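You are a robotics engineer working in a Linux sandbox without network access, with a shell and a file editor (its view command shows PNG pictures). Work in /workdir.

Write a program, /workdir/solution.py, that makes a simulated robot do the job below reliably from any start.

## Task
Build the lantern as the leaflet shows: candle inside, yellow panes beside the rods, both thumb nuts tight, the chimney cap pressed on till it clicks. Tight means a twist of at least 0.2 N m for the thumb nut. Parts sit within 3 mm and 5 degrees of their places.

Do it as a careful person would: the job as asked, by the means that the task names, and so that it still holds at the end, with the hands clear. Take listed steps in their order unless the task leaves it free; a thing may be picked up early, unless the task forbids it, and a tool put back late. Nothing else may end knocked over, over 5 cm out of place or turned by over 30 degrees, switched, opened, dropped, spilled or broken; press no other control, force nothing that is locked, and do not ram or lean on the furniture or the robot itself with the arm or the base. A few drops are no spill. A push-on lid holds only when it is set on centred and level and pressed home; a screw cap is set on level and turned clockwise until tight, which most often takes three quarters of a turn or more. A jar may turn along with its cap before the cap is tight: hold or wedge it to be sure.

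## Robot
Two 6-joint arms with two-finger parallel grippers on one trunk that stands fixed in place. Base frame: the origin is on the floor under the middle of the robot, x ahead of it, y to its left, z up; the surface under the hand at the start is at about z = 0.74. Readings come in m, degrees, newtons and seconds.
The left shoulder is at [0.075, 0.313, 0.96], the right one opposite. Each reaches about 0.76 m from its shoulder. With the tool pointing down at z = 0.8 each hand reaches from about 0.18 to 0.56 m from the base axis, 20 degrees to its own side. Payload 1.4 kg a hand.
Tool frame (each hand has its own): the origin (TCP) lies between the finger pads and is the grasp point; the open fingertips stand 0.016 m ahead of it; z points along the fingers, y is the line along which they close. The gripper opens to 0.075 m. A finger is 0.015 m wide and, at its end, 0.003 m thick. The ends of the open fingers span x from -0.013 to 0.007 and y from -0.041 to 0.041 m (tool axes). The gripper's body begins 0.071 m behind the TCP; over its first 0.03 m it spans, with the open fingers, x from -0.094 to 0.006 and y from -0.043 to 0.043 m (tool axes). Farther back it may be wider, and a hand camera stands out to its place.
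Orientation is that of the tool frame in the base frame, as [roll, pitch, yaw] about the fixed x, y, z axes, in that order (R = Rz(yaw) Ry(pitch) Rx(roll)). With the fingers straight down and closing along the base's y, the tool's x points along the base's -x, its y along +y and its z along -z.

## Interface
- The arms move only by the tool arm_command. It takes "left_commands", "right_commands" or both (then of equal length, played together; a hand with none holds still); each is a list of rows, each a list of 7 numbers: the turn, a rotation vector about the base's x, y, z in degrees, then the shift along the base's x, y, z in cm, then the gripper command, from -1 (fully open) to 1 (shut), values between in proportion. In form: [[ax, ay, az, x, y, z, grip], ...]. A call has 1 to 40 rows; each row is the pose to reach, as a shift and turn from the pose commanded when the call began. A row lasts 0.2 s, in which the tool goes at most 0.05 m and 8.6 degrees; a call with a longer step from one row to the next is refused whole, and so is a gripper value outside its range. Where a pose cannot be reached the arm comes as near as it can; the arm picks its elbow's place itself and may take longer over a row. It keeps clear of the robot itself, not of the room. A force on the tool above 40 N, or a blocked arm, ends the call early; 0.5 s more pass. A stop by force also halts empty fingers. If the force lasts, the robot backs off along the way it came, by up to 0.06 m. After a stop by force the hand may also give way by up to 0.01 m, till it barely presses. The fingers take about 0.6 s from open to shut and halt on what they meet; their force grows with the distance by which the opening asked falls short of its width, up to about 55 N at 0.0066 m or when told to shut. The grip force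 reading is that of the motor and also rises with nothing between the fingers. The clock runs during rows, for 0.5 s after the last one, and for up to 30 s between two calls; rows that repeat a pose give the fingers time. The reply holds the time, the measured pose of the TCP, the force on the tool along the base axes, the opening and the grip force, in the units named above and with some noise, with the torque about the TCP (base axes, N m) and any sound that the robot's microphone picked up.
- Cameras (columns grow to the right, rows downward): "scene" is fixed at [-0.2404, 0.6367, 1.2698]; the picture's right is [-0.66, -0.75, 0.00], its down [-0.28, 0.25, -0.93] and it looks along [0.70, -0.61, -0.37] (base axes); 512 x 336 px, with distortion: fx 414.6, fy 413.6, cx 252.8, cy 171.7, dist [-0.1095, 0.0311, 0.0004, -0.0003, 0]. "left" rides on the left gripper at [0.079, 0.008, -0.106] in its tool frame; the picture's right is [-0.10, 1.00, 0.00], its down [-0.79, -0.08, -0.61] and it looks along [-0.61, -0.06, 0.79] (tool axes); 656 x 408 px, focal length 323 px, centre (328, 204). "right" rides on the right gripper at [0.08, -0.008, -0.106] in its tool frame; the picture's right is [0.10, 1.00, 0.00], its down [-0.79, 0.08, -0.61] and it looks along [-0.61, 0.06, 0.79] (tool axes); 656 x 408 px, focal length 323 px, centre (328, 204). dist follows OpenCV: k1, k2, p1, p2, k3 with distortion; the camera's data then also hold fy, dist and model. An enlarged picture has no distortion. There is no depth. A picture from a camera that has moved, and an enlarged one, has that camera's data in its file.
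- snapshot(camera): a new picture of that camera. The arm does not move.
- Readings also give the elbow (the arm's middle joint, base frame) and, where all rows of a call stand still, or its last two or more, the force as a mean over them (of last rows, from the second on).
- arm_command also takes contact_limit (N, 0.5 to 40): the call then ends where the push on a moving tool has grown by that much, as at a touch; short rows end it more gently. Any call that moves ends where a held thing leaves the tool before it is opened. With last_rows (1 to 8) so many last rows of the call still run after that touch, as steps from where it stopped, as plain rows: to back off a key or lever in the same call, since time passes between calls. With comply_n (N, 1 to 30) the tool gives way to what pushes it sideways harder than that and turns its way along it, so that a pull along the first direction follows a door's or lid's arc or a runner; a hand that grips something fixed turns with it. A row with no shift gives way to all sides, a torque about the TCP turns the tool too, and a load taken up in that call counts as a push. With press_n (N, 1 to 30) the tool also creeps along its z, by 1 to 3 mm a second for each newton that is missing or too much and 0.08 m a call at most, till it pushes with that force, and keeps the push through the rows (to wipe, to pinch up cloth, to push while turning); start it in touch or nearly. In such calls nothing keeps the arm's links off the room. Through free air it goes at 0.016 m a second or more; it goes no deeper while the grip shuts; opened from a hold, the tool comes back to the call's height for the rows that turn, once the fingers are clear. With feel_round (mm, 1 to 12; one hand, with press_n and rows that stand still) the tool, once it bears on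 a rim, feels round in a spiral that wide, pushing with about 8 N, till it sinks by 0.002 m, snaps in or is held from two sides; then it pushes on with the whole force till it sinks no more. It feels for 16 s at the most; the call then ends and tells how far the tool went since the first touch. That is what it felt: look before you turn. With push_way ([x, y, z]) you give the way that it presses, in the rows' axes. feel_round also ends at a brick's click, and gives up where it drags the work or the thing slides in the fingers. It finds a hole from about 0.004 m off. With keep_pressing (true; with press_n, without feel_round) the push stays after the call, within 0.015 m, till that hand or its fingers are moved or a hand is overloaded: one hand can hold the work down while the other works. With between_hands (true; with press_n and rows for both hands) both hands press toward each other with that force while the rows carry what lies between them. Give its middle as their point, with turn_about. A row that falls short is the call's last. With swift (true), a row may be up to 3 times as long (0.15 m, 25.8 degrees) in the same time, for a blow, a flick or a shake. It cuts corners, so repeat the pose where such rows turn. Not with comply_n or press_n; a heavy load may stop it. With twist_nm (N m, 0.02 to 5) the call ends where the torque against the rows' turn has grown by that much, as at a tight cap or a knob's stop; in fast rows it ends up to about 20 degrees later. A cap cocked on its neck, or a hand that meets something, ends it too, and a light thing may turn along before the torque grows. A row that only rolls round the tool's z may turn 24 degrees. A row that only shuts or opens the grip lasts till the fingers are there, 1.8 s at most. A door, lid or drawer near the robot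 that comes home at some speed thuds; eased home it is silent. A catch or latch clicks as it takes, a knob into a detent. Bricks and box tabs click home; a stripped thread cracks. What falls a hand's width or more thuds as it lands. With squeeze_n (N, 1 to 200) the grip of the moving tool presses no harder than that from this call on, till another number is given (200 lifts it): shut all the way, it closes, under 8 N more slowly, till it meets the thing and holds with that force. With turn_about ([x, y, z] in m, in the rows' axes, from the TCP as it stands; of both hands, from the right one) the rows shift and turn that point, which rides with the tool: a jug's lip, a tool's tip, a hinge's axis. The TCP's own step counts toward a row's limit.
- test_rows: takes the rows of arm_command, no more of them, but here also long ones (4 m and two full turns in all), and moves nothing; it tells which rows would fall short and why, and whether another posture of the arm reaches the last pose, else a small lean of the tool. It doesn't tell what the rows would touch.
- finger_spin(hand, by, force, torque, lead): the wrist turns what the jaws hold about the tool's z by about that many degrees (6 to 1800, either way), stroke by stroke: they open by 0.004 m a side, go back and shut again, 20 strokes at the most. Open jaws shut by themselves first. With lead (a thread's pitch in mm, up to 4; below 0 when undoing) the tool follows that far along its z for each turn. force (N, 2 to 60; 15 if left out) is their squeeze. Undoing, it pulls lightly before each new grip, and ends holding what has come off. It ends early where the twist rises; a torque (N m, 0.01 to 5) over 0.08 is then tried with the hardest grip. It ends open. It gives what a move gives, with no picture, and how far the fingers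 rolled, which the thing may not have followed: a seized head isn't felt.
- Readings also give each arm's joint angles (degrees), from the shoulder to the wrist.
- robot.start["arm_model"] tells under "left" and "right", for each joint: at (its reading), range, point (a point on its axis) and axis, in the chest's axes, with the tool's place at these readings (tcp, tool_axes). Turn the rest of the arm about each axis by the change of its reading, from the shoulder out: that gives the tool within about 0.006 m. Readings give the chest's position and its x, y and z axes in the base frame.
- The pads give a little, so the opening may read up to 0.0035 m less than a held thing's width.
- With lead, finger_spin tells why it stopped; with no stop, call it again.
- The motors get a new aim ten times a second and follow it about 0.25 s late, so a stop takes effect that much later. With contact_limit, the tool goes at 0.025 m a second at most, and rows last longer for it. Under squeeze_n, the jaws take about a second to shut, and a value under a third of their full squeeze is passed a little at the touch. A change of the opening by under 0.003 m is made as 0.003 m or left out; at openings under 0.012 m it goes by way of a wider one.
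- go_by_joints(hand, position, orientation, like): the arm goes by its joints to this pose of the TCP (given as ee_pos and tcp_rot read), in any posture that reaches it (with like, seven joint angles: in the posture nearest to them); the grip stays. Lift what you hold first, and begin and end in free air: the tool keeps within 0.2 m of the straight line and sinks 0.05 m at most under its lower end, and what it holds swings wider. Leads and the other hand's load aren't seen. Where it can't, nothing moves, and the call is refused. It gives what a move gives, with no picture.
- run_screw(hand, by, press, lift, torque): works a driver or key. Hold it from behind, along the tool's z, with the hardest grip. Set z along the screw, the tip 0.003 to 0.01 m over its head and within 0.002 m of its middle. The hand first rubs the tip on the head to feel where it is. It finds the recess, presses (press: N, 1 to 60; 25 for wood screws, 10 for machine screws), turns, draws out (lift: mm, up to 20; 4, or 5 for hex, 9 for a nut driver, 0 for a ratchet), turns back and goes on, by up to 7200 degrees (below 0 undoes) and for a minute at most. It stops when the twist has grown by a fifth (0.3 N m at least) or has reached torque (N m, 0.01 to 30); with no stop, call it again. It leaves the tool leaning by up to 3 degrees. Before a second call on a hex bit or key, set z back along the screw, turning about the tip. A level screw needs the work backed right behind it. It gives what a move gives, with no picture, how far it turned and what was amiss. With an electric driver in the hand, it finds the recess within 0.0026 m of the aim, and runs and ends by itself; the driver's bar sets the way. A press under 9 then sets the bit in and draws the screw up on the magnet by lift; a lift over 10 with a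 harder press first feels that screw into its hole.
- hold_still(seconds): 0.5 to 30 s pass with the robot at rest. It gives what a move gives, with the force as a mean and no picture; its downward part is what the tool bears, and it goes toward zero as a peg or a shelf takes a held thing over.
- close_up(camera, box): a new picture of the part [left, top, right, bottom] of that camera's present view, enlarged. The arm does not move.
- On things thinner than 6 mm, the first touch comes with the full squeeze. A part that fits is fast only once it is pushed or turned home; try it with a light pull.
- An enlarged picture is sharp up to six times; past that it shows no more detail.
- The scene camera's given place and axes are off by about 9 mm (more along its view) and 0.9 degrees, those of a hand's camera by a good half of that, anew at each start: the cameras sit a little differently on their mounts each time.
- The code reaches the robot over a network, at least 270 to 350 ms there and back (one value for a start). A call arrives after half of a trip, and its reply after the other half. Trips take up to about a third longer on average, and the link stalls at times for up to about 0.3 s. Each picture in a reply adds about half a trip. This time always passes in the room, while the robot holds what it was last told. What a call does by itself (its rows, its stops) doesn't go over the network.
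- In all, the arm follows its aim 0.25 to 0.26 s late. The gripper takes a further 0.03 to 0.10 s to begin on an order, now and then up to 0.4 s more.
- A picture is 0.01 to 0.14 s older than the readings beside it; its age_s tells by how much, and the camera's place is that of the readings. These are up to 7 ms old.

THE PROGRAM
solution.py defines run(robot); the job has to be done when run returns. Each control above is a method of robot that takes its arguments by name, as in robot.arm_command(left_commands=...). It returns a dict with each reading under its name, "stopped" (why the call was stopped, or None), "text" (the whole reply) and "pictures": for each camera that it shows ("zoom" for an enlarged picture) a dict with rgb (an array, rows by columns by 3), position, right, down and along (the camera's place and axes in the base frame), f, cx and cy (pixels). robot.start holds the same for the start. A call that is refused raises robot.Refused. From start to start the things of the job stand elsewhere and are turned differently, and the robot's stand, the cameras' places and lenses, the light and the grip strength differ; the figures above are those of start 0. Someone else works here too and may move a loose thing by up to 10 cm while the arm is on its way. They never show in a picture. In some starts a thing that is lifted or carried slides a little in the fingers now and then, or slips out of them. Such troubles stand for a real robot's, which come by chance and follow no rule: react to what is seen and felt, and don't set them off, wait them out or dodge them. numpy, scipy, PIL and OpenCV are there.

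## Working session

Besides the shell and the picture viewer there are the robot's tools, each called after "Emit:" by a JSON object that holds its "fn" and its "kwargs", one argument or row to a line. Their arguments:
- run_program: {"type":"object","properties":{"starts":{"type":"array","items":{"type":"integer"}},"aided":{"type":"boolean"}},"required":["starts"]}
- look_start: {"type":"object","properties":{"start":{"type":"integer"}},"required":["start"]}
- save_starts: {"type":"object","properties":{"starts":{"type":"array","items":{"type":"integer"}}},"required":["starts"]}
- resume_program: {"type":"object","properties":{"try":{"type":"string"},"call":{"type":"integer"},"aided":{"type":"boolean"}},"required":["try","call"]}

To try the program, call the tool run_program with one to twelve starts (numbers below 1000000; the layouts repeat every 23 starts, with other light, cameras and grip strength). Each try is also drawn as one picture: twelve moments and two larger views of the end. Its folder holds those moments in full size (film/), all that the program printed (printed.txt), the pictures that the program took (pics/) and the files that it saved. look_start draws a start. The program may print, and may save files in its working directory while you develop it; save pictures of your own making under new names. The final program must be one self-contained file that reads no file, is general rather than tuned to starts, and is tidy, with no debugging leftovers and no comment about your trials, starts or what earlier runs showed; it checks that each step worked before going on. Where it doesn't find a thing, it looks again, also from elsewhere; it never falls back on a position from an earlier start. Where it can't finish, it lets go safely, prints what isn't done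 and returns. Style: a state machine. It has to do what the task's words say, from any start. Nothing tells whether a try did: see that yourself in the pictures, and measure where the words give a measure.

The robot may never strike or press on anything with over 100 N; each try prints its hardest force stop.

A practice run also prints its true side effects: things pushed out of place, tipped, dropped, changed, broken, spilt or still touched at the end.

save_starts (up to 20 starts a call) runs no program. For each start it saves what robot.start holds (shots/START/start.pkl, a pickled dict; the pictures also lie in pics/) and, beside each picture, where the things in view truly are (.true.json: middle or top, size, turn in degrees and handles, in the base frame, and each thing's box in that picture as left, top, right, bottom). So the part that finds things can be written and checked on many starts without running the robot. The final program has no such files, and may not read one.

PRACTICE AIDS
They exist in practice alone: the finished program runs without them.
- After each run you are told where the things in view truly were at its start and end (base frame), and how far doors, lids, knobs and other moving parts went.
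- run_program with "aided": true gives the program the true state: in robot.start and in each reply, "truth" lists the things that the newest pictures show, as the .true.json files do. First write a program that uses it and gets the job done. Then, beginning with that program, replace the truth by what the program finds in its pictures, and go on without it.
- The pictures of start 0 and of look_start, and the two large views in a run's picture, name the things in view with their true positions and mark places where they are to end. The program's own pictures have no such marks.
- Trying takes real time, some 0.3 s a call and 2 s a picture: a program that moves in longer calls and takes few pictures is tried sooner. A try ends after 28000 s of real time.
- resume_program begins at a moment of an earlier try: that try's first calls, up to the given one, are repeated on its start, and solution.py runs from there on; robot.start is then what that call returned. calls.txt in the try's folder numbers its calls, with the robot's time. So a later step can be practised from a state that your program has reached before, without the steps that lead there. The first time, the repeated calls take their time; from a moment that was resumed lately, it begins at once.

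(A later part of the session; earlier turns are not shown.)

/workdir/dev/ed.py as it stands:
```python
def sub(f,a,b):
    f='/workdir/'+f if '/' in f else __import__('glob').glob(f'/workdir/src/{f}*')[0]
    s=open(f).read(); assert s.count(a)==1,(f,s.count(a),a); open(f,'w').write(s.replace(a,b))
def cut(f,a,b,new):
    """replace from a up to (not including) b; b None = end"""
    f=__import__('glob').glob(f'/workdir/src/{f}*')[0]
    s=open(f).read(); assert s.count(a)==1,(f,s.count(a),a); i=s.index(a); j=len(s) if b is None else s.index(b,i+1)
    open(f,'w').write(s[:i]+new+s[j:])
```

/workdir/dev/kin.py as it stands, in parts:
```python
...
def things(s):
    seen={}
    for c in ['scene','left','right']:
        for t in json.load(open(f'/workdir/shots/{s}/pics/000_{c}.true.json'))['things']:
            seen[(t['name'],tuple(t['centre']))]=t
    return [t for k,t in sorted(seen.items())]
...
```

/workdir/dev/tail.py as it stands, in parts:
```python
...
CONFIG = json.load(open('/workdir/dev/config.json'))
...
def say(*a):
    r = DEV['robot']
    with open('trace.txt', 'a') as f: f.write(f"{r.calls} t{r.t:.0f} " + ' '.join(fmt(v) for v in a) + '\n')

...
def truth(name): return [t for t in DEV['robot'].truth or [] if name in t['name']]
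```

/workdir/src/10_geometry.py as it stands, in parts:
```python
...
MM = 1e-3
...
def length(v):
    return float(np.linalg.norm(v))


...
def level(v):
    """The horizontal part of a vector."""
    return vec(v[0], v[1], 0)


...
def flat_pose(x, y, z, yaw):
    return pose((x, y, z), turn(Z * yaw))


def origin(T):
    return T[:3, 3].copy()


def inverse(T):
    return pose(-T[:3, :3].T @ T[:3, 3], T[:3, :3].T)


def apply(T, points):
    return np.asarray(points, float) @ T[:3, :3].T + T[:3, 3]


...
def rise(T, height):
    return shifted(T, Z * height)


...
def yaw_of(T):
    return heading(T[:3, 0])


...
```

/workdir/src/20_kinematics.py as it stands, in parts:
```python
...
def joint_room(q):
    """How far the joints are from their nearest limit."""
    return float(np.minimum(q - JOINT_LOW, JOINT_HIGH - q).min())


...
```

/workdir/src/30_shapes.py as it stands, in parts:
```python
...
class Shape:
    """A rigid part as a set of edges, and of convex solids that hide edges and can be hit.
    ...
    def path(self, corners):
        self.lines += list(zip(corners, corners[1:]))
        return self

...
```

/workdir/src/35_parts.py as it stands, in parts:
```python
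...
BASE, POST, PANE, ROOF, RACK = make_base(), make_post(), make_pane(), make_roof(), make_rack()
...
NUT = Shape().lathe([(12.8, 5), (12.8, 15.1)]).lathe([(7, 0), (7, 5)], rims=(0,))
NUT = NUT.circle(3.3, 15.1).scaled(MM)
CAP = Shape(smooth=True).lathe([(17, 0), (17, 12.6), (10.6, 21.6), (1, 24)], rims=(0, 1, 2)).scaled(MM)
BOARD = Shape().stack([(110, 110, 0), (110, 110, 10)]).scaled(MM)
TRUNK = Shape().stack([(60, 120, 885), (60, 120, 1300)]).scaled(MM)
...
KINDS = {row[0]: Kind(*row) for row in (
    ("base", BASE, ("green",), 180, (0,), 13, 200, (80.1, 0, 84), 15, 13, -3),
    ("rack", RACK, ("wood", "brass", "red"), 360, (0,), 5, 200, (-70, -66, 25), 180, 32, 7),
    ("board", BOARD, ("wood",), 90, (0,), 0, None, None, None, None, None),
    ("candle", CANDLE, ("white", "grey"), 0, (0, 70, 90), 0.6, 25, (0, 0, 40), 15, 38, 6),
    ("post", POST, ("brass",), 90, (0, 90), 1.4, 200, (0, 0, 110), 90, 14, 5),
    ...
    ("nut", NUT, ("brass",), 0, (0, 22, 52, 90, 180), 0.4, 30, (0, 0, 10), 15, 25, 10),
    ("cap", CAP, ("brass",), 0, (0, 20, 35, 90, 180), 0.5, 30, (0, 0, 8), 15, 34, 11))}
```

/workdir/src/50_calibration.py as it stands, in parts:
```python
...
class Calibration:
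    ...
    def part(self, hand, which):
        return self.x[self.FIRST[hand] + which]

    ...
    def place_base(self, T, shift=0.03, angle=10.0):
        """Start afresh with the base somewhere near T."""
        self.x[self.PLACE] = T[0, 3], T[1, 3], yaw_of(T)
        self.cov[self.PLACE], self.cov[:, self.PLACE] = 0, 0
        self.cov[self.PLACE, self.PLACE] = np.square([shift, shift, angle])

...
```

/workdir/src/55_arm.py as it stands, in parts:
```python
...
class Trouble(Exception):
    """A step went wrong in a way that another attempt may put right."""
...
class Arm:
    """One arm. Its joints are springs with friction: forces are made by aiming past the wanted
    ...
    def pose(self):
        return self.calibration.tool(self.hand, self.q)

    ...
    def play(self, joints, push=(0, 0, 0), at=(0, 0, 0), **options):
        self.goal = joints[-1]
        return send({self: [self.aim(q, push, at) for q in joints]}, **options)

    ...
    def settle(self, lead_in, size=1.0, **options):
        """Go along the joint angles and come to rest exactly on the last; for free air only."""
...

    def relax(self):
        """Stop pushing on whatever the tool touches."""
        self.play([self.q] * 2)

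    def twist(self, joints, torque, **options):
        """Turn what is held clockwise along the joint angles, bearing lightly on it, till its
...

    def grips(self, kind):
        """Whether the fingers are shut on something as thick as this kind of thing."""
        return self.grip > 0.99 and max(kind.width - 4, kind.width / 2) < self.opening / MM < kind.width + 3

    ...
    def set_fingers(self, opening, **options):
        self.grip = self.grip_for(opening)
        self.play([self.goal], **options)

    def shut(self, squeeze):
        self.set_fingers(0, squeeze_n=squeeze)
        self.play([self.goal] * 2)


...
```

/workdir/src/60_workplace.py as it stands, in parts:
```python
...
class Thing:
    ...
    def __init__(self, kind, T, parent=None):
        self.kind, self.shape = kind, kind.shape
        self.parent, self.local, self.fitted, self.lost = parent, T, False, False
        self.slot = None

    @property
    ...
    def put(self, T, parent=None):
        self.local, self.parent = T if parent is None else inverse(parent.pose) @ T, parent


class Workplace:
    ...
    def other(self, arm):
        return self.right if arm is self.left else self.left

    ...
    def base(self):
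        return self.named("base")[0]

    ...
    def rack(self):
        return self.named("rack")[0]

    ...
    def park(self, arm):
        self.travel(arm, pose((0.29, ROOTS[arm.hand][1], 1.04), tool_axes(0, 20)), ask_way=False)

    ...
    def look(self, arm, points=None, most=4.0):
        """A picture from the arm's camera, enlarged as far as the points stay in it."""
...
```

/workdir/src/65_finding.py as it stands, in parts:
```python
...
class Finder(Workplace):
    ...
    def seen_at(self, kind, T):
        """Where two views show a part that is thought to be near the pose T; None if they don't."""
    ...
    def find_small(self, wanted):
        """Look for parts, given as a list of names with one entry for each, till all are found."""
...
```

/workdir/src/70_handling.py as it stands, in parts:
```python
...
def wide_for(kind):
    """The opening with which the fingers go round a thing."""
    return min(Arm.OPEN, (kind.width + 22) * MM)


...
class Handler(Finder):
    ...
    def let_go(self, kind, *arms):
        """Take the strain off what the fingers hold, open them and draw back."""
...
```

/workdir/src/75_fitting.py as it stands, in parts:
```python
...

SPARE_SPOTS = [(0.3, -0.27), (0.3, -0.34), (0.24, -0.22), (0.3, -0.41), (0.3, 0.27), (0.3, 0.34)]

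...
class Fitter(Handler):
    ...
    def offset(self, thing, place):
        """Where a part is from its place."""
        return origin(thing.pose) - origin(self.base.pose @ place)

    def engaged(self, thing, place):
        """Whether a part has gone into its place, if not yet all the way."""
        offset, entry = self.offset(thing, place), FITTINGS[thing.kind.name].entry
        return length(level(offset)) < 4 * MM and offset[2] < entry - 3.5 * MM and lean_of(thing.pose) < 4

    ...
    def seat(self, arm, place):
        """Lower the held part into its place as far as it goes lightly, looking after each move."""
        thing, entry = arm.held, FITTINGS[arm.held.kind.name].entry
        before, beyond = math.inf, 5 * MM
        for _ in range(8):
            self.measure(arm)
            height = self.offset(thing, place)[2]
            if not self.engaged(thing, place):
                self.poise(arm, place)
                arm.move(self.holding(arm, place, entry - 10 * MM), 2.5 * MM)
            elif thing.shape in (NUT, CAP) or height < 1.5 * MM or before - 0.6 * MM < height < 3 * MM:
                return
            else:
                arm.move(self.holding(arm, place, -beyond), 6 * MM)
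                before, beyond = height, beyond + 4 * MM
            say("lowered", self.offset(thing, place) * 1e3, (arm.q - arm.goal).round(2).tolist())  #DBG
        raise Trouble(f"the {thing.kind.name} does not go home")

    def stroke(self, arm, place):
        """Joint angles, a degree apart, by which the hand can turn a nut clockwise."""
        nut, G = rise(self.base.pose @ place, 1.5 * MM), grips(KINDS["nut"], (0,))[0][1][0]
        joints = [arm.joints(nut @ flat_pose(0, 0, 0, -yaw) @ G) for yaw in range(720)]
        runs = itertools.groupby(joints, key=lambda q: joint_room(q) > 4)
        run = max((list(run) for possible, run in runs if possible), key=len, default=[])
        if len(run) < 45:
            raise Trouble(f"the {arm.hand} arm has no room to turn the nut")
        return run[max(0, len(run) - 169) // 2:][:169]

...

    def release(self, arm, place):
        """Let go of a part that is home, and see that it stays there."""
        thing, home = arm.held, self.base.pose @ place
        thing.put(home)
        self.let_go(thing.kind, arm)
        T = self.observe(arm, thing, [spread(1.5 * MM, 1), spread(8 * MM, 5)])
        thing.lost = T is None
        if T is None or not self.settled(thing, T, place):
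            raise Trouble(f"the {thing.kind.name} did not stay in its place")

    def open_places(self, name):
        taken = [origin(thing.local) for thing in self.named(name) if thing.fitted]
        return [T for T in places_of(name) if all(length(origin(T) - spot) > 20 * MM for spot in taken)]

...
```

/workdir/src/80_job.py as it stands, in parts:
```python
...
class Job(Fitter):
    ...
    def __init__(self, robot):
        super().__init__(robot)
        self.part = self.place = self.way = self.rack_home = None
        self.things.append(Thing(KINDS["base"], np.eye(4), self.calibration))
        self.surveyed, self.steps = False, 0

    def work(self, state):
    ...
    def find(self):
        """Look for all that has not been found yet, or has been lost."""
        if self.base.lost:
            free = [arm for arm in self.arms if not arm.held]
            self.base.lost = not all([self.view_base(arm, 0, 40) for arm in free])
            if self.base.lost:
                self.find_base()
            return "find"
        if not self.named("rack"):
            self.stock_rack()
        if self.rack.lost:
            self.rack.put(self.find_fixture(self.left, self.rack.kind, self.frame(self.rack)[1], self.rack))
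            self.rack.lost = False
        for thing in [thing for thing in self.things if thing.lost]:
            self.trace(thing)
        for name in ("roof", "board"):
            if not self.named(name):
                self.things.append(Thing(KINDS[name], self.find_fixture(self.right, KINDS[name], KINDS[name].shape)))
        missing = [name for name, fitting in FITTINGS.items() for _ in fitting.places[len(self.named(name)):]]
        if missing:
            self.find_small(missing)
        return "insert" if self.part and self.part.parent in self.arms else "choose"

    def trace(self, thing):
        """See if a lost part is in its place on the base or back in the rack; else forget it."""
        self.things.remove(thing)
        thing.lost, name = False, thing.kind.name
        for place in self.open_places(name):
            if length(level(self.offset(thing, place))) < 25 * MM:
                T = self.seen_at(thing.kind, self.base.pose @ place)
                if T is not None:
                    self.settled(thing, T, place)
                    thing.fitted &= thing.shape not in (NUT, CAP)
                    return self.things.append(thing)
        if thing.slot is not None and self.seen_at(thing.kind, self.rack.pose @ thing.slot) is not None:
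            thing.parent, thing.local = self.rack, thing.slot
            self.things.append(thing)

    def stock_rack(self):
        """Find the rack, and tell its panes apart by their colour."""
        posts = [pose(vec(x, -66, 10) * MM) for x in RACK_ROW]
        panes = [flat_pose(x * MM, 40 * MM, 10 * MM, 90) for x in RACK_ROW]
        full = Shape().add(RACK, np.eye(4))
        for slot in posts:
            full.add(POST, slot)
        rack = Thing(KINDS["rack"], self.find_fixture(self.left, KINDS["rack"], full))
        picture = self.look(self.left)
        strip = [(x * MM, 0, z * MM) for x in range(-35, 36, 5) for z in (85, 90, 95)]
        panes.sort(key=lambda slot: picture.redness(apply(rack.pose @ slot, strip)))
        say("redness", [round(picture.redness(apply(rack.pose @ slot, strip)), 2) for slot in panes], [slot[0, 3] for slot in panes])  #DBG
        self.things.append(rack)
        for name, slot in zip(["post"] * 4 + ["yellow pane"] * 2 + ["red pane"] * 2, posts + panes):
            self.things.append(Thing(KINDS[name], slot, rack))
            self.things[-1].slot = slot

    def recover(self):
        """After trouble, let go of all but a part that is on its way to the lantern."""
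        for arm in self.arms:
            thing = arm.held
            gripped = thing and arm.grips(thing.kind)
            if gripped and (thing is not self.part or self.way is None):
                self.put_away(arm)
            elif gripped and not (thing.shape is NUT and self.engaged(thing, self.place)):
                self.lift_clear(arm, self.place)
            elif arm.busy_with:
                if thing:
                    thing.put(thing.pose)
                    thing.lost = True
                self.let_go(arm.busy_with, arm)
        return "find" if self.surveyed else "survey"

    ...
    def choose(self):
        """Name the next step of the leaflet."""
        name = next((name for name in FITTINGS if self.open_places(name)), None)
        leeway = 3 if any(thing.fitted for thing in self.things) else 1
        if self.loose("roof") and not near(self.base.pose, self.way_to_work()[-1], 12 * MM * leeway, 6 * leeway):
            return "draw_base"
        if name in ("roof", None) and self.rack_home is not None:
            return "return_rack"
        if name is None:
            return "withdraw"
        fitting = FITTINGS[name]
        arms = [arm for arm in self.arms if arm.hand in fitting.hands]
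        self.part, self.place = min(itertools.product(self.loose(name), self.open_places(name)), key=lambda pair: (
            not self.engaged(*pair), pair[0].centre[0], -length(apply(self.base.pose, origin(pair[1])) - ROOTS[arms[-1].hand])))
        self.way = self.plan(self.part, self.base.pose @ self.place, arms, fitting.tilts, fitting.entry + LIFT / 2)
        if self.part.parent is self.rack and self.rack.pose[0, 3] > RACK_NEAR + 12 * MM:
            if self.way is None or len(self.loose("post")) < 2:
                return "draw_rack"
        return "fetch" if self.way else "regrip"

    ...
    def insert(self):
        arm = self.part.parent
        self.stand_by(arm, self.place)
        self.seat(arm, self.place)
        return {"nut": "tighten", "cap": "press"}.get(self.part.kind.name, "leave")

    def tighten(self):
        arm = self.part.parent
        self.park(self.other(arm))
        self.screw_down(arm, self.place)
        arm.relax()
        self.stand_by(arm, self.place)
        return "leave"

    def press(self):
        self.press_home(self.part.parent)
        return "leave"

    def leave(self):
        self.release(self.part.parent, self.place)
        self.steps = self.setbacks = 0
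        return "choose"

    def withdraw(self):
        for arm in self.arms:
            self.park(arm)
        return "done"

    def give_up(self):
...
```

View /workdir/runs/027_start0/film.png

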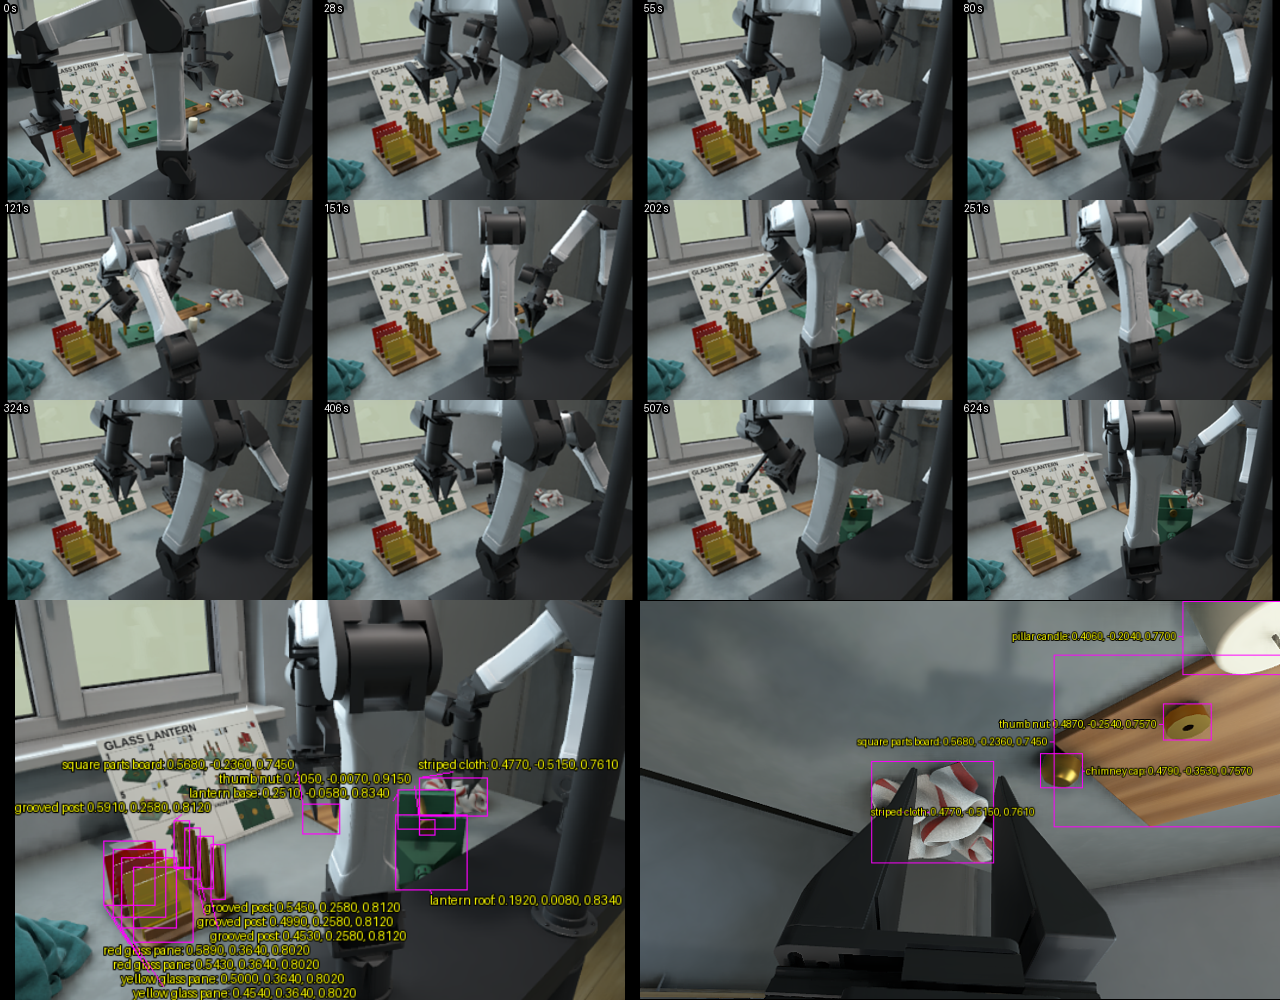

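```bash
cd /workdir && W=230 ./s 027_start2 'fetch nut' | grep -v 'poised\|n 0 ' | sed -E 's/\[\[[^]]*\] yaw [^]]*\] \[[^]]*\] \[[^]]*\]$//' | head -90; grep -c stroke runs/027_start0/trace.txt; grep -B6 -m1 stroke runs/027_start0/trace.txt | cut -c1-200
```

```text
## /workdir/runs/027_start2
96 t220 ===== fetch nut
98 t231 refresh nut share 0.89 n 143 [[491.6 -286. 749.9] yaw -0.0 lean 0.3] [-1.95 -0.07 -0.8 0.02 -0.06 -0.03]
101 t238 shut 0.02 [0.39 -0.12 0.15 -0.05 -0.16 0.03]
106 t250 observe nut share 0.99 n 59 [[296.4 53.5 897. ] yaw 95.8 lean 0.4] [-0. -0.3 -0.64 0.17 -0.04 -0. ] vs truth [-1.4 0.4 0.5] tilt 1 
108 t257 lowered [0.78 -0.52 11.28] [0.09, -0.23, -1.65, 1.9, -0.57, -0.14]
110 t257 observe nut share 0.97 n 57 [[296.5 55.9 886.3] yaw 95.9 lean 0.6] [0.19 0.42 0.41 0.06 -0.04 0. ] vs truth [-1.4 -0.1 -0.1] tilt 1 
113 t265 lowered [-0.84 1.15 6.78 ] [0.02, -0.13, -0.93, 0.92, 0.31, 0.0]
115 t265 observe nut share 1.00 n 56 [[295.5 57.2 880.3] yaw 95.9 lean 0.3] [-0.12 -0.09 -0.29 -0.17 0.39 -0. ] vs truth [-1.3 0.2 -0.1] tilt 0 
115 t265 ===== tighten 
121 t285 stroke 169 0.11 0.02 
126 t299 stroke 169 0.11 0.02 
131 t312 stroke 169 0.12 0.02 
136 t324 stroke 169 0.09 0.02 
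141 t338 stroke 169 0.04 0.02 
146 t351 stroke 169 0.13 0.02 
151 t364 stroke 169 0.16 0.02 
156 t378 stroke 169 0.11 0.02 
161 t391 stroke 169 0.09 0.02 
166 t405 stroke 169 0.1 0.02 
171 t418 stroke 169 0.11 0.02 
176 t430 stroke 169 0.13 0.02 
181 t445 stroke 169 0.14 0.02 
186 t459 twist stop stopped in row 12 (right hand): the held thing left the tool; the commanded pose is now the measured one
186 t459 stroke 169 -0.03 0 
191 t477 tighten 0.56 -33.43 0.02 [[295.1 57.8 896. ] yaw -67.8 lean 179.3]
192 t477 [([0.29, 0.05, 0.88], 147.0, [0.87, 0.88])]
199 t490 observe nut share 0.97 n 146 [[295.4 57.4 874.2] yaw 95.8 lean 0.2] [0.3 0.17 0.18 0.23 -0.03 0. ] vs truth [-1.3 0.3 -0.3] tilt 0 
199 t490 ===== fetch nut
201 t499 refresh nut share 0.92 n 145 [[508.4 -241.5 749.3] yaw 0.0 lean 0.2] [-0.94 0.57 -0.2 0.14 0.08 0.01]
204 t506 shut 0.02 [-0.68 -0.32 -1. 0.08 -0.03 -0.19]
209 t526 observe nut share 0.97 n 48 [[270.6 -104. 899.8] yaw 35.8 lean 0.3] [0.53 -0.51 -0.35 0.1 -0.1 -0. ] vs truth [0.2 -0.1 0.4] tilt 0 
211 t533 lowered [-0.48 -0.04 11.63] [0.02, -0.76, -1.37, 2.06, 0.01, -0.07]
213 t533 observe nut share 0.94 n 48 [[269. -102.2 886.4] yaw 35.8 lean 0.2] [-0.38 0.17 0.53 -0.08 0.06 -0. ] vs truth [0.6 -0.4 -0. ] tilt 0 
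216 t541 lowered [0.02 0.37 6.82] [-0.06, -0.27, -0.82, 1.08, 0.15, 0.02]
218 t541 observe nut share 0.97 n 45 [[269.5 -100.7 880.4] yaw 35.8 lean 0.1] [0.21 0.46 -0.36 -0.07 0.01 0. ] vs truth [0.1 0.2 -0.1] tilt 0 
218 t541 ===== tighten 
224 t563 stroke 169 0.07 0.02 
229 t575 stroke 169 0.1 0.02 
234 t588 stroke 169 0.1 0.02 
239 t601 stroke 169 0.12 0.02 
244 t614 stroke 169 0.13 0.02 
249 t628 stroke 169 0.11 0.02 
254 t642 stroke 169 0.11 0.02 
259 t655 stroke 169 0.13 0.02 
264 t668 stroke 169 0.1 0.02 
269 t682 stroke 169 0.07 0.02 
274 t696 stroke 169 0.13 0.02 
279 t710 stroke 169 0.05 0.02 
284 t724 stroke 169 0.09 0.02 
289 t738 twist stop stopped in row 11 (right hand): the held thing left the tool; the commanded pose is now the measured one
289 t738 stroke 169 -0.02 0 
294 t757 tighten 0.67 -31.84 0.02 [[268.8 -98.3 895.5] yaw -80.1 lean 179.8]
295 t757 [([0.26, -0.10, 0.88], 39.0, [0.87, 0.88]), ([0.29, 0.05, 0.88], 147.0, [0.87, 0.88])]
302 t769 observe nut share 0.96 n 119 [[269.3 -100.8 874.3] yaw 35.8 lean 0.1] [-0.14 0.29 0.29 0.12 0. -0. ] vs truth [1. 0.2 -0.2] tilt 0 
302 t769 ===== fetch cap
304 t778 refresh cap share 0.93 n 131 [[502.2 -413.5 741.7] yaw 0.1 lean 0.6] [-0.06 1.12 -0.15 0.13 -0.07 0.03]
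307 t786 shut 0.03 [-0.74 -0.25 -0.23 -0.03 -0.27 -0.06]
312 t799 observe cap share 0.88 n 76 [[286.8 -19.8 948.3] yaw 95.5 lean 0.7] [1.21 -0.62 -1.7 -0.04 0.84 0. ] vs truth [0.4 0.2 1.3] tilt 2 
314 t806 lowered [0.83 1.46 6.52 ] [-0.02, -0.03, -0.94, 0.63, 0.04, 0.01]
316 t806 observe cap share 0.92 n 71 [[283. -21.1 926.8] yaw 95.8 lean 0.4] [0.42 0.58 -0.12 -0.24 -0. -0. ] vs truth [-0.4 0.8 0.8] tilt 2 
316 t806 ===== press 
317 t809 press 6 [[282.6 -21.8 946.8] yaw -84.2 lean 178.9] [0.02, 0.06, 0.11, -0.17, 0.18, -0.04] ['t: 808.8', "right joints allow a turn about the tool's z of: [160.0, -80.0]"] [-1.6, -1.3, 4.3]
318 t810 press 10 [[282.1 -21.5 946.1] yaw -84.2 lean 178.9] [0.07, 0.12, 0.18, -0.24, 0.26, -0.09] ['t: 810.3', "right joints allow a turn about the tool's z of: [160.0, -80.0]"] [-0.7, -0.4, 7.6]
319 t812 press 14 [[281.6 -21.1 945.6] yaw -84.1 lean 178.9] [0.18, 0.26, 0.13, -0.19, 0.29, -0.09] ['t: 811.8', "right joints allow a turn about the tool's z of: [160.0, -80.0]"] [-0.7, -1.0, 12.1]
320 t813 press 18 [[281.6 -21. 944.8] yaw -84.1 lean 178.9] [0.14, 0.48, 0.01, -0.09, 0.4, -0.04] ['t: 813.2', "right joints allow a turn about the tool's z of: [160.0, -80.0]"] [1.1, 2.5, 17.3]
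321 t815 press 22 [[281.5 -20.9 943.3] yaw -84.1 lean 178.9] [0.11, 0.7, 0.07, -0.18, 0.51, -0.01] ['t: 814.7', "right joints allow a turn about the tool's z of: [160.0, -80.0]"] [0.9, 1.4, 19.1]
322 t816 press 26 [[281.2 -21.2 939.2] yaw -84.1 lean 178.9] [0.11, 0.95, 0.68, -0.76, 0.56, 0.01] ['t: 816.1', "right joints allow a turn about the tool's z of: [160.0, -80.0]"] [-0.1, 2.1, 20.0]
323 t818 press 30 [[280.2 -22.5 936.9] yaw -84.1 lean 178.7] [0.11, 1.01, 1.16, -0.89, 0.64, 0.02] ['t: 817.6', "right joints allow a turn about the tool's z of: [160.0, -80.0]"] [-0.2, 2.4, 23.3]
324 t819 press 34 [[280.1 -22.2 935.1] yaw -84.1 lean 178.6] [0.12, 1.17, 1.36, -1.18, 0.73, 0.01] ['t: 819.0', "right joints allow a turn about the tool's z of: [160.0, -80.0]", 'heard: snap'] [0.6, 1.7, 26.3]
325 t821 press 38 [[278.4 -26. 912.4] yaw -84.3 lean 176.3] [0.17, 3.95, 3.08, -2.57, 0.52, -0.22] ['t: 820.7', "right joints allow a turn about the tool's z of: [160.0, -80.0]"] [3.8, 5.3, 19.2]
325 t821 TROUBLE press the cap does not click
325 t821 ===== recover 
326 t823 ===== find 
330 t827 observe cap share 0.37 n 73 [[286.9 -25.5 942.5] yaw 95.7 lean 0.9] [-5.55 -5.6 -5.27 0.32 -0.05 0. ] vs truth [-1.3 1.4 -34.5] tilt 4 
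330 t827 TROUBLE insert the cap is not seen in the fingers
330 t827 ===== recover 
330 t827 ===== find 
332 t827 observe cap share 0.40 n 73 [[286.5 -25.4 943.4] yaw 95.7 lean 0.5] [-5.41 -4.99 -4.38 0.25 0.83 0. ] vs truth [-2.7 1.6 -33.6] tilt 3 
332 t827 TROUBLE insert the cap is not seen in the fingers
332 t827 ===== recover 
332 t827 ===== find 
334 t827 observe cap share 0.40 n 97 [[282.7 -46.1 957.1] yaw 95.6 lean 6.6] [-25.25 0.92 9.56 -0.22 -5.96 -0.02] vs truth [-6.4 -20.5 -20. ] tilt 3 
334 t827 TROUBLE insert the cap is not seen in the fingers
334 t827 ===== recover 
334 t827 END
14
118 t274 poised [0.6853 0.0622 1.5339]
119 t276 lowered [1.1577 0.7271 5.6109] [-0.05, -0.09, -0.7, 0.56, -0.06, -0.19]
120 t276 anchor share 0.94 n 726 [[283.2 -16.8 740.1] yaw 79.8 lean 0.1] [ 0.49 -0.16  0.15  0.02 -0.1   0.07] 
121 t276 anchor share 0.87 n 784 [[282.8 -16.1 739.7] yaw 79.7 lean 0.2] [ 1.11  0.3  -0.28  0.03 -0.25 -0.07] 
121 t276 observe nut share 0.99 n 73 [[297.4  61.7 879.9] yaw -40.5 lean 0.3] [-0.57 -0.29 -0.07 -0.04  0.33  0.  ] vs truth [ 0.5 -0.1 -0.5] tilt 0 
121 t276 ===== tighten 
127 t298 stroke 169 0.12 0.0235 [[299.6  60.5 894.4] yaw 154.0 lean 179.1] [0.03, 0.2, -0.23, 0.01, -0.94, 0.21] [52.9, 36.8, 74.4, 64.8, -0.2, -78.2]
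```

```bash
cd /workdir && cat src/50_cal* dev/ed.py; cat dev/build.py
```

```text
# ---------------------------------------------------------------- self-calibration


class Calibration:
    """A Kalman filter that learns from pictures of the fingers and of the lantern's base
    where each tool and camera truly is for given readings, and where the base stands."""

    OFFSET, FLEX, LOCAL, ROOT, MOUNT = (np.arange(6) + 6 * k for k in range(5))
    FIRST, PLACE = {"left": 0, "right": 30}, np.arange(60, 63)
    MEAN = np.r_[np.zeros(6), 0, 1.2, -1, 8, 13, 3, np.zeros(10), -1.1, np.zeros(7)]
    LOCAL_DOUBT = vec(0.06, 0.1, 0.1, 0.15, 0.15, 0.15)
    DOUBT = np.r_[0.15, 0.8, 0.8, 2.5, 2, 2, 0.1, 1, 2, 4, 3, 6, LOCAL_DOUBT,
                  12 * MM, 2 * MM, 3 * MM, 0.1, 0.4, 0.3, 4 * MM, 3 * MM, 5 * MM, 0.35, 0.35, 0.35]
    BACKLASH = vec(0.12, 0.04, 0.04, 0.05, 0.05, 0.05)
    HAND_CENTRE = vec(-0.04, 0, -0.12)

    def __init__(self, given_mounts):
        self.given_mounts = given_mounts
        self.x = np.r_[self.MEAN, self.MEAN, 0, 0, 0]
        self.cov = np.diag(np.r_[self.DOUBT, self.DOUBT, 0, 0, 0] ** 2)
        self.last_seen = {hand: np.zeros(6) for hand in ROOTS}

    def part(self, hand, which):
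        return self.x[self.FIRST[hand] + which]

    def nearness(self, hand, q):
        """How much of the error seen in the last picture is still there in this posture."""
        return math.exp(-np.abs(q - self.last_seen[hand]).max() / 40)

    def levers(self, hand, q):
        return joint_torques(hand, q, -Z, self.HAND_CENTRE)

    def true_joints(self, hand, q):
        return (q + self.part(hand, self.OFFSET) + self.part(hand, self.FLEX) * self.levers(hand, q)
                + self.part(hand, self.LOCAL) * self.nearness(hand, q))

    def root_error(self, hand):
        return nudged(pose(ROOTS[hand]), self.part(hand, self.ROOT)) @ pose(-ROOTS[hand])

    def tool(self, hand, q):
        return self.root_error(hand) @ forward(hand, self.true_joints(hand, q))

    def joints(self, hand, T):
        """The readings at which the tool truly has the pose T."""
        wanted = q = backward(hand, inverse(self.root_error(hand)) @ T)
        for _ in range(2):
            q = wanted - (self.true_joints(hand, q) - q)
        return q

    def mount(self, hand):
        return nudged(self.given_mounts[hand], self.part(hand, self.MOUNT))

    def camera(self, hand, q):
        return self.tool(hand, q) @ self.mount(hand)

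    @property
    def pose(self):
        """Where the base stands."""
        x, y, yaw = self.x[self.PLACE]
        return flat_pose(x, y, TABLE, yaw)

    def place_base(self, T, shift=0.03, angle=10.0):
        """Start afresh with the base somewhere near T."""
        self.x[self.PLACE] = T[0, 3], T[1, 3], yaw_of(T)
        self.cov[self.PLACE], self.cov[:, self.PLACE] = 0, 0
        self.cov[self.PLACE, self.PLACE] = np.square([shift, shift, angle])

    def learn(self, model, noise):
        """An iterated update; model gives the residual and its rates for the present state."""
        start = self.x.copy()
        for _ in range(3):
            residual, H = model()
            gain = self.cov @ H.T @ np.linalg.inv(H @ self.cov @ H.T + noise)
            self.x = start + gain @ (residual + H @ (self.x - start))
        rest = np.eye(len(start)) - gain @ H
        self.cov = rest @ self.cov @ rest.T + gain @ noise @ gain.T

    def see_fingers(self, hand, seen, info):
        """seen is the tool's pose in its camera's frame."""
        def model():
            mount, H = self.mount(hand), np.zeros((6, len(self.x)))
            H[:, self.FIRST[hand] + self.MOUNT] = -frame_rates(mount, np.eye(4))
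            return step_between(inverse(mount), seen), H
        self.learn(model, covariance(info) + spread(0.2 * MM, 0.2))

    def rates(self, hand, q, T):
        """How the pose at which a camera sees T, taken to ride on the base, changes with the
        state; and the covariance that backlash adds."""
        first, H = self.FIRST[hand], np.zeros((6, len(self.x)))
        _, points, axes = chain(hand, self.true_joints(hand, q))
        joints = -turn_rates(points, axes, T)
        H[:, first + self.OFFSET] = joints
        H[:, first + self.FLEX] = joints * self.levers(hand, q)
        H[:, first + self.LOCAL] = joints * self.nearness(hand, q)
        H[:, first + self.ROOT] = -frame_rates(pose(ROOTS[hand]), T)
        H[:, first + self.MOUNT] = -frame_rates(self.camera(hand, q), T)
        H[:, self.PLACE] = frame_rates(pose(origin(self.pose)), T)[:, [0, 1, 5]]
        return H, joints * self.BACKLASH ** 2 @ joints.T

    def doubt(self, hand, q, T):
        """The covariance of the pose at which a camera will see T."""
        H, backlash = self.rates(hand, q, T)
        return 2 * (H @ self.cov @ H.T + backlash) + spread(1 * MM, 0.25)

    def see_base(self, hand, q, seen, info):
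        """seen is the base's pose in the camera's frame."""
        def model():
            residual = step_between(self.pose, self.camera(hand, q) @ seen)
            return residual, self.rates(hand, q, self.pose)[0]
        local, kept = self.FIRST[hand] + self.LOCAL, self.nearness(hand, q)
        self.x[local] *= kept
        self.cov[local] *= kept
        self.cov[:, local] *= kept
        self.cov[local, local] += (1 - kept ** 2) * self.LOCAL_DOUBT ** 2
        self.cov[self.PLACE, self.PLACE] += np.square([0.1 * MM, 0.1 * MM, 0.05])
        self.last_seen[hand] = q
        H, backlash = self.rates(hand, q, self.pose)
        noise = covariance(info) + backlash + spread(0.25 * MM, 0.06)
        residual = model()[0]
        surprise = residual @ np.linalg.solve(H @ self.cov @ H.T + noise, residual)
        self.learn(model, noise * max(1, surprise / 12) ** 2)
        return surprise  #DBG


def covariance(info):
    return np.linalg.inv(info + np.linalg.inv(spread(0.05, 20)))


def turn_rates(points, axes, T):
    """The step of T for one degree about each of the axes, which pass through the points."""
    shifts = np.radians(np.cross(axes, origin(T) - points))
    return np.hstack([shifts @ T[:3, :3], axes @ T[:3, :3]]).T


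def frame_rates(frame, T):
    """The step of T when it rides on a frame that makes a unit step."""
    axes = frame[:3, :3].T
    shifts = np.vstack([(axes @ T[:3, :3]).T, np.zeros((3, 3))])
    return np.hstack([shifts, turn_rates(np.tile(origin(frame), (3, 1)), axes, T)])
def sub(f,a,b):
    f='/workdir/'+f if '/' in f else __import__('glob').glob(f'/workdir/src/{f}*')[0]
    s=open(f).read(); assert s.count(a)==1,(f,s.count(a),a); open(f,'w').write(s.replace(a,b))
def cut(f,a,b,new):
    """replace from a up to (not including) b; b None = end"""
    f=__import__('glob').glob(f'/workdir/src/{f}*')[0]
    s=open(f).read(); assert s.count(a)==1,(f,s.count(a),a); i=s.index(a); j=len(s) if b is None else s.index(b,i+1)
    open(f,'w').write(s[:i]+new+s[j:])
"""build.py [final] [key=value ...]: writes /workdir/solution.py"""
import glob,sys,json,re
src=''
for f in sorted(glob.glob('/workdir/src/*.py')): src+=('\n\n' if src else '')+open(f).read().rstrip('\n')+'\n'
args=dict(a.split('=',1) if '=' in a else (a,1) for a in sys.argv[1:])
if 'final' in args:
    src=''.join(l for l in src.splitlines(True) if '#DBG' not in l)
else:
    src+=open('/workdir/dev/tail.py').read().replace("json.load(open('/workdir/dev/config.json'))",repr(args))
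    src+='\n'+open('/workdir/dev/'+args.get('main','main')+'.py').read()
compile(src,'solution.py','exec'); open('/workdir/solution.py','w').write(src); print(len(src.splitlines()),'lines')
```

```bash
cd /workdir && cat src/00* src/10* ; sed -n 1,200p dev/pre.py 2>/dev/null | head -80; ls dev
```

```text
"""Builds the glass lantern of the leaflet."""

import itertools
import math
from collections import namedtuple
from functools import cached_property, lru_cache

import cv2
import numpy as np
from numpy.lib.stride_tricks import sliding_window_view
from scipy.sparse.csgraph import dijkstra
from scipy.spatial import ConvexHull
from scipy.spatial.distance import cdist
from scipy.spatial.transform import Rotation

cv2.setNumThreads(1)
# ---------------------------------------------------------------- geometry
# Lengths are in metres and angles in degrees; a pose is a 4 x 4 matrix.

X, Y, Z = np.eye(3)
MM = 1e-3


def vec(*values):
    return np.array(values, float)


def length(v):
    return float(np.linalg.norm(v))


def unit(v):
    return np.asarray(v, float) / np.linalg.norm(v, axis=-1, keepdims=True)


def level(v):
    """The horizontal part of a vector."""
    return vec(v[0], v[1], 0)


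def turn(rotvec):
    """Rotation matrix of a rotation vector."""
    return cv2.Rodrigues(np.radians(np.asarray(rotvec, float)))[0]


def turn_of(R):
    """Rotation vector of a rotation matrix."""
    return Rotation.from_matrix(R[:3, :3]).as_rotvec(degrees=True)


def pose(p=(0, 0, 0), R=None):
    T = np.eye(4)
    T[:3, 3] = p
    if R is not None:
        T[:3, :3] = R
    return T


def flat_pose(x, y, z, yaw):
    return pose((x, y, z), turn(Z * yaw))


def origin(T):
    return T[:3, 3].copy()


def inverse(T):
    return pose(-T[:3, :3].T @ T[:3, 3], T[:3, :3].T)


def apply(T, points):
    return np.asarray(points, float) @ T[:3, :3].T + T[:3, 3]


def shifted(T, shift):
    return pose(T[:3, 3] + shift, T[:3, :3])


def rise(T, height):
    return shifted(T, Z * height)


def turned(T, R, about):
    """T turned by the rotation R about a point."""
    return pose(about + R @ (T[:3, 3] - about), R @ T[:3, :3])


def nudged(T, step):
    """T moved by a step (shift, then turn) along and about its own axes."""
    return T @ pose(step[:3], turn(step[3:]))


def step_between(A, B):
    """The step that nudges A onto B."""
    D = inverse(A) @ B
    return np.r_[D[:3, 3], turn_of(D)]


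def between(A, B, share):
    return nudged(A, share * step_between(A, B))


def near(A, B, shift, angle):
    step = step_between(A, B)
    return length(step[:3]) < shift and length(step[3:]) < angle


def wrap(angle, period=360.0):
    return (angle + period / 2) % period - period / 2


def heading(v):
    return math.degrees(math.atan2(v[1], v[0]))


def yaw_of(T):
    return heading(T[:3, 0])


def toward(azimuth, elevation=0.0):
    a, e = math.radians(azimuth), math.radians(elevation)
    return vec(math.cos(a) * math.cos(e), math.sin(a) * math.cos(e), math.sin(e))


def angle_between(a, b):
    return math.degrees(math.acos(np.clip(unit(a) @ unit(b), -1, 1)))


def lean_of(T):
    return angle_between(T[:3, 2], Z)


def swing(a, b):
    """The shortest rotation that takes direction a to direction b."""
    axis = np.cross(unit(a), unit(b))
    if length(axis) < 1e-9:
        axis = np.cross(a, X if abs(unit(a)[0]) < 0.9 else Y)
    return turn(unit(axis) * angle_between(a, b))


def spread(shift, angle):
    """The covariance of a pose that is so uncertain along and about its own axes."""
    return np.diag(np.r_[np.ones(3) * shift, np.ones(3) * angle] ** 2)
aa.py
an1.py
base.py
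build.py
cal1.py
cal2.py
cal3.py
col1.py
e1.py
ed.py
f1.py
f2.py
f3.py
f4.py
fitbase.py
fitbase2.py
fitbase3.py
fitfinger.py
fitparts.py
fitroof.py
kin.py
kin0.py
lay.py
lib0.py
main.py
mont.py
p1.py
plot.py
q1.py
q2.py
reach1.py
t1.py
t2.py
t3.py
t4.py
t5.py
t6.py
t7.py
t8.py
tail.py
v.py
x1.py
zooms.py
```

```bash
cd /workdir && grep -h 'shut' runs/027_start2/trace.txt | tail -2 | cut -c1-80
python3 - <<'E'
import sys; sys.path.insert(0,'dev')
from ed import *
cut('55','    def relax(self):','    def grips(self','''    def twist(self, joints, **options):
        """Turn what is gripped along the joint angles, bearing lightly on it; gives the torque felt."""
        self.play(joints, -2 * Z, **options)
        return self.moment[2]

''')
sub('60','''        self.parent, self.local, self.fitted, self.lost = parent, T, False, False
        self.slot = None
''','''        self.parent, self.local, self.slot = parent, T, None
        self.fitted = self.lost = False
        self.fast = self.shape not in FASTENERS
''')
sub('35','''BOARD = Shape()''','''FASTENERS, PITCH = (NUT, CAP), 1 * MM
BOARD = Shape()''')
sub('35','0.5, 30, (0, 0, 8), 15, 34, 11)','0.5, 200, (0, 0, 8), 15, 34, 11)')
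sub('75','thing.shape in (NUT, CAP) or height','thing.shape in FASTENERS or height')
cut('75','    def stroke(self','    def release(self','''    def hand_over(self, arm):
        """Count the held part as sitting on the lantern, to be looked at anew once it is fast."""
        thing, arm.held = arm.held, None
        thing.put(thing.pose, self.base)
        thing.fast, thing.lost, self.base.lost = False, True, True

    def stroke(self, arm, place):
        """Joint angles, a degree apart, by which the hand can turn a nut clockwise."""
        nut, G = rise(self.base.pose @ place, 1.5 * MM), grips(KINDS["nut"], (0,))[0][1][0]
        joints = [arm.joints(nut @ flat_pose(0, 0, 0, -yaw) @ G) for yaw in range(720)]
        runs = itertools.groupby(joints, key=lambda q: joint_room(q) > 4)
        run = max((list(run) for possible, run in runs if possible), key=len, default=[])
        if len(run) < 45:
            raise Trouble(f"the {arm.hand} arm has no room to turn the nut")
        return run[max(0, len(run) - 169) // 2:][:169]

    def regrasp(self, arm, stroke, squeeze):
        """Open the fingers, go back to the start of a stroke and shut them on the nut again."""
        here = np.argmin([abs(q[5] - arm.q[5]) for q in stroke])
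        arm.goal = arm.q
        arm.set_fingers(wide_for(KINDS["nut"]))
        arm.settle(stroke[:here + 1:21][::-1], Arm.GENTLY, swift=True)
        arm.shut(squeeze)
        if not arm.grips(KINDS["nut"]):
            raise Trouble("the fingers missed the nut")

    def screw_down(self, arm, nut, place):
        """Run the nut down in quick strokes and make its last turn in short steps, till the
        wrist has felt it tight in two fresh grips."""
        stroke, felt_tight = self.stroke(arm, place), 0
        for _ in range(int((self.offset(nut, place)[2] / PITCH - 0.8) * 360 / len(stroke))):
            self.regrasp(arm, stroke, nut.kind.squeeze)
            say("stroke", arm.twist(stroke[::14], swift=True), arm.opening)  #DBG
            if 0:  #DBG
             arm.twist(stroke[::14], swift=True)
        for _ in range(1000 // len(stroke)):
            self.regrasp(arm, stroke, 200)
            for k in range(7, len(stroke), 21):
                torque = arm.twist(stroke[k:k + 21:7])
                if "nutlog" in CONFIG: self.look(arm)  #DBG
                say("step", k, torque, arm.opening, arm.pose, (arm.q - arm.goal).round(2).tolist(), [(t["centre"], t["yaw"]) for t in truth("nut") + truth("lantern base") if "nutlog" in CONFIG and length(np.subtract(t["centre"], origin(arm.pose))) < 0.13])  #DBG
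                if torque > TIGHT:
                    break
            felt_tight = felt_tight + 1 if torque > TIGHT else 0
            if felt_tight == 2:
                return
        raise Trouble("the nut does not get tight")

    def press_home(self, arm):
        """Press the cap straight down, harder and harder till it snaps on."""
        start, sunk = arm.pose, 0.0
        for force in range(6, 42, 3):
            reply = arm.play([arm.joints(rise(start, -sunk))] * 3, -Z * force)
            heard, sunk = reply["text"].partition("heard:")[2], start[2, 3] - arm.pose[2, 3]
            say("press", force, sunk, arm.pose, heard, reply[arm.hand + "_force"], arm.opening)  #DBG
            if "snap" in heard or "click" in heard:
                return
            if sunk > 16 * MM:
                break
        raise Trouble("the cap does not click")

    def settled(self, thing, T, place):
        """Take a part that is seen at T as fitted, if that is its place; tells if it is."""
        thing.put(T)
        thing.fitted = thing.fast and self.engaged(thing, place) and length(self.offset(thing, place)) < 3.2 * MM
        if thing.fitted:
            x, y, _ = apply(inverse(self.base.pose), origin(T))
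            exact = flat_pose(x, y, place[2, 3], yaw_of(T) - yaw_of(self.base.pose))
            thing.parent, thing.local = self.base, exact if thing.shape is ROOF else place
        return thing.fitted

''')
sub('75','''            say("stroke", arm.twist(stroke[::14], swift=True), arm.opening)  #DBG
            if 0:  #DBG
             arm.twist(stroke[::14], swift=True)
''','''            arm.twist(stroke[::14], swift=True)
            say("stroke", arm.moment[2], arm.opening)  #DBG
''')
sub('75','''SPARE_SPOTS =''','''TIGHT = 0.32  # N m as read: the twist that is asked for, and the wrist's own friction
SPARE_SPOTS =''')
sub('80','''        self.surveyed, self.steps = False, 0
''','''        self.surveyed, self.steps, self.most_fitted, self.strays = False, 0, 0, []
''')
sub('80','''            free = [arm for arm in self.arms if not arm.held]
''','''            free = [arm for arm in self.arms if not arm.held]
            self.calibration.place_base(self.base.pose, 4 * MM, 2.5)
''')
sub('80','''        for thing in [thing for thing in self.things if thing.lost]:
            self.trace(thing)
''','''        self.strays += [thing for thing in self.things if thing.lost]
        self.things = [thing for thing in self.things if not thing.lost]
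        for thing in self.strays[:]:
            if self.trace(thing):
                self.strays.remove(thing)
                self.things.append(thing)
''')
sub('80','''            self.find_small(missing)
''','''            self.find_small(missing)
        self.strays = []
''')
cut('80','    def trace(self','    def stock_rack','''    def trace(self, thing):
        """Whether a lost part is seen at its place on the base, or back in the rack."""
        thing.lost = False
        for place in self.open_places(thing.kind.name):
            if length(level(self.offset(thing, place))) < 25 * MM:
                T = self.seen_at(thing.kind, self.base.pose @ place)
                if T is not None:
                    self.settled(thing, T, place)
                    return True
        if thing.slot is not None and self.seen_at(thing.kind, self.rack.pose @ thing.slot) is not None:
            thing.parent, thing.local = self.rack, thing.slot
            return True
        return False

''')
sub('80','not (thing.shape is NUT and self.engaged','not (thing.shape in FASTENERS and self.engaged')
sub('80','''        leeway = 3 if any(thing.fitted for thing in self.things) else 1
''','''        fitted = sum(thing.fitted for thing in self.things)
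        if fitted > self.most_fitted:
            self.most_fitted, self.steps, self.setbacks = fitted, 0, 0
        leeway = 3 if fitted else 1
''')
cut('80','    def tighten(self','    def withdraw','''    def tighten(self):
        arm = self.part.parent
        self.park(self.other(arm))
        self.hand_over(arm)
        self.screw_down(arm, self.part, self.place)
        self.part.fast = True
        self.let_go(self.part.kind, arm)
        return "find"

    def press(self):
        arm = self.part.parent
        self.hand_over(arm)
        self.press_home(arm)
        self.part.fast = True
        self.let_go(self.part.kind, arm)
        return "find"

    def leave(self):
        self.release(self.part.parent, self.place)
        return "choose"

''')
E
python3 dev/build.py skip=candle,post,red_pane,yellow_pane setbacks=3 nutlog; grep -n 'def truth' -A8 dev/tail.py
```

```text
204 t506 shut 0.0234 [-0.68 -0.32 -1.    0.08 -0.03 -0.19]
307 t786 shut 0.0328 [-0.74 -0.25 -0.23 -0.03 -0.27 -0.06]
2359 lines
73:def truth(name): return [t for t in DEV['robot'].truth or [] if name in t['name']]
```

```bash
cd /workdir && python3 - <<'E'
import sys; sys.path.insert(0,'dev')
from ed import *
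sub('35','FASTENERS, PITCH = (NUT, CAP), 1 * MM','FASTENERS, THREAD, PITCH = (NUT, CAP), 6.3 * MM, 1 * MM')
sub('75','''        for _ in range(int((self.offset(nut, place)[2] / PITCH - 0.8) * 360 / len(stroke))):''','''        free_turns = min(self.offset(nut, place)[2], THREAD) / PITCH - 0.6
        for _ in range(int(free_turns * 360 / len(stroke))):''')
sub('75','range(1000 // len(stroke))','range(1400 // len(stroke))')
E
python3 dev/build.py skip=candle,post,red_pane,yellow_pane setbacks=3 nutlog
```

```text
2360 lines
```

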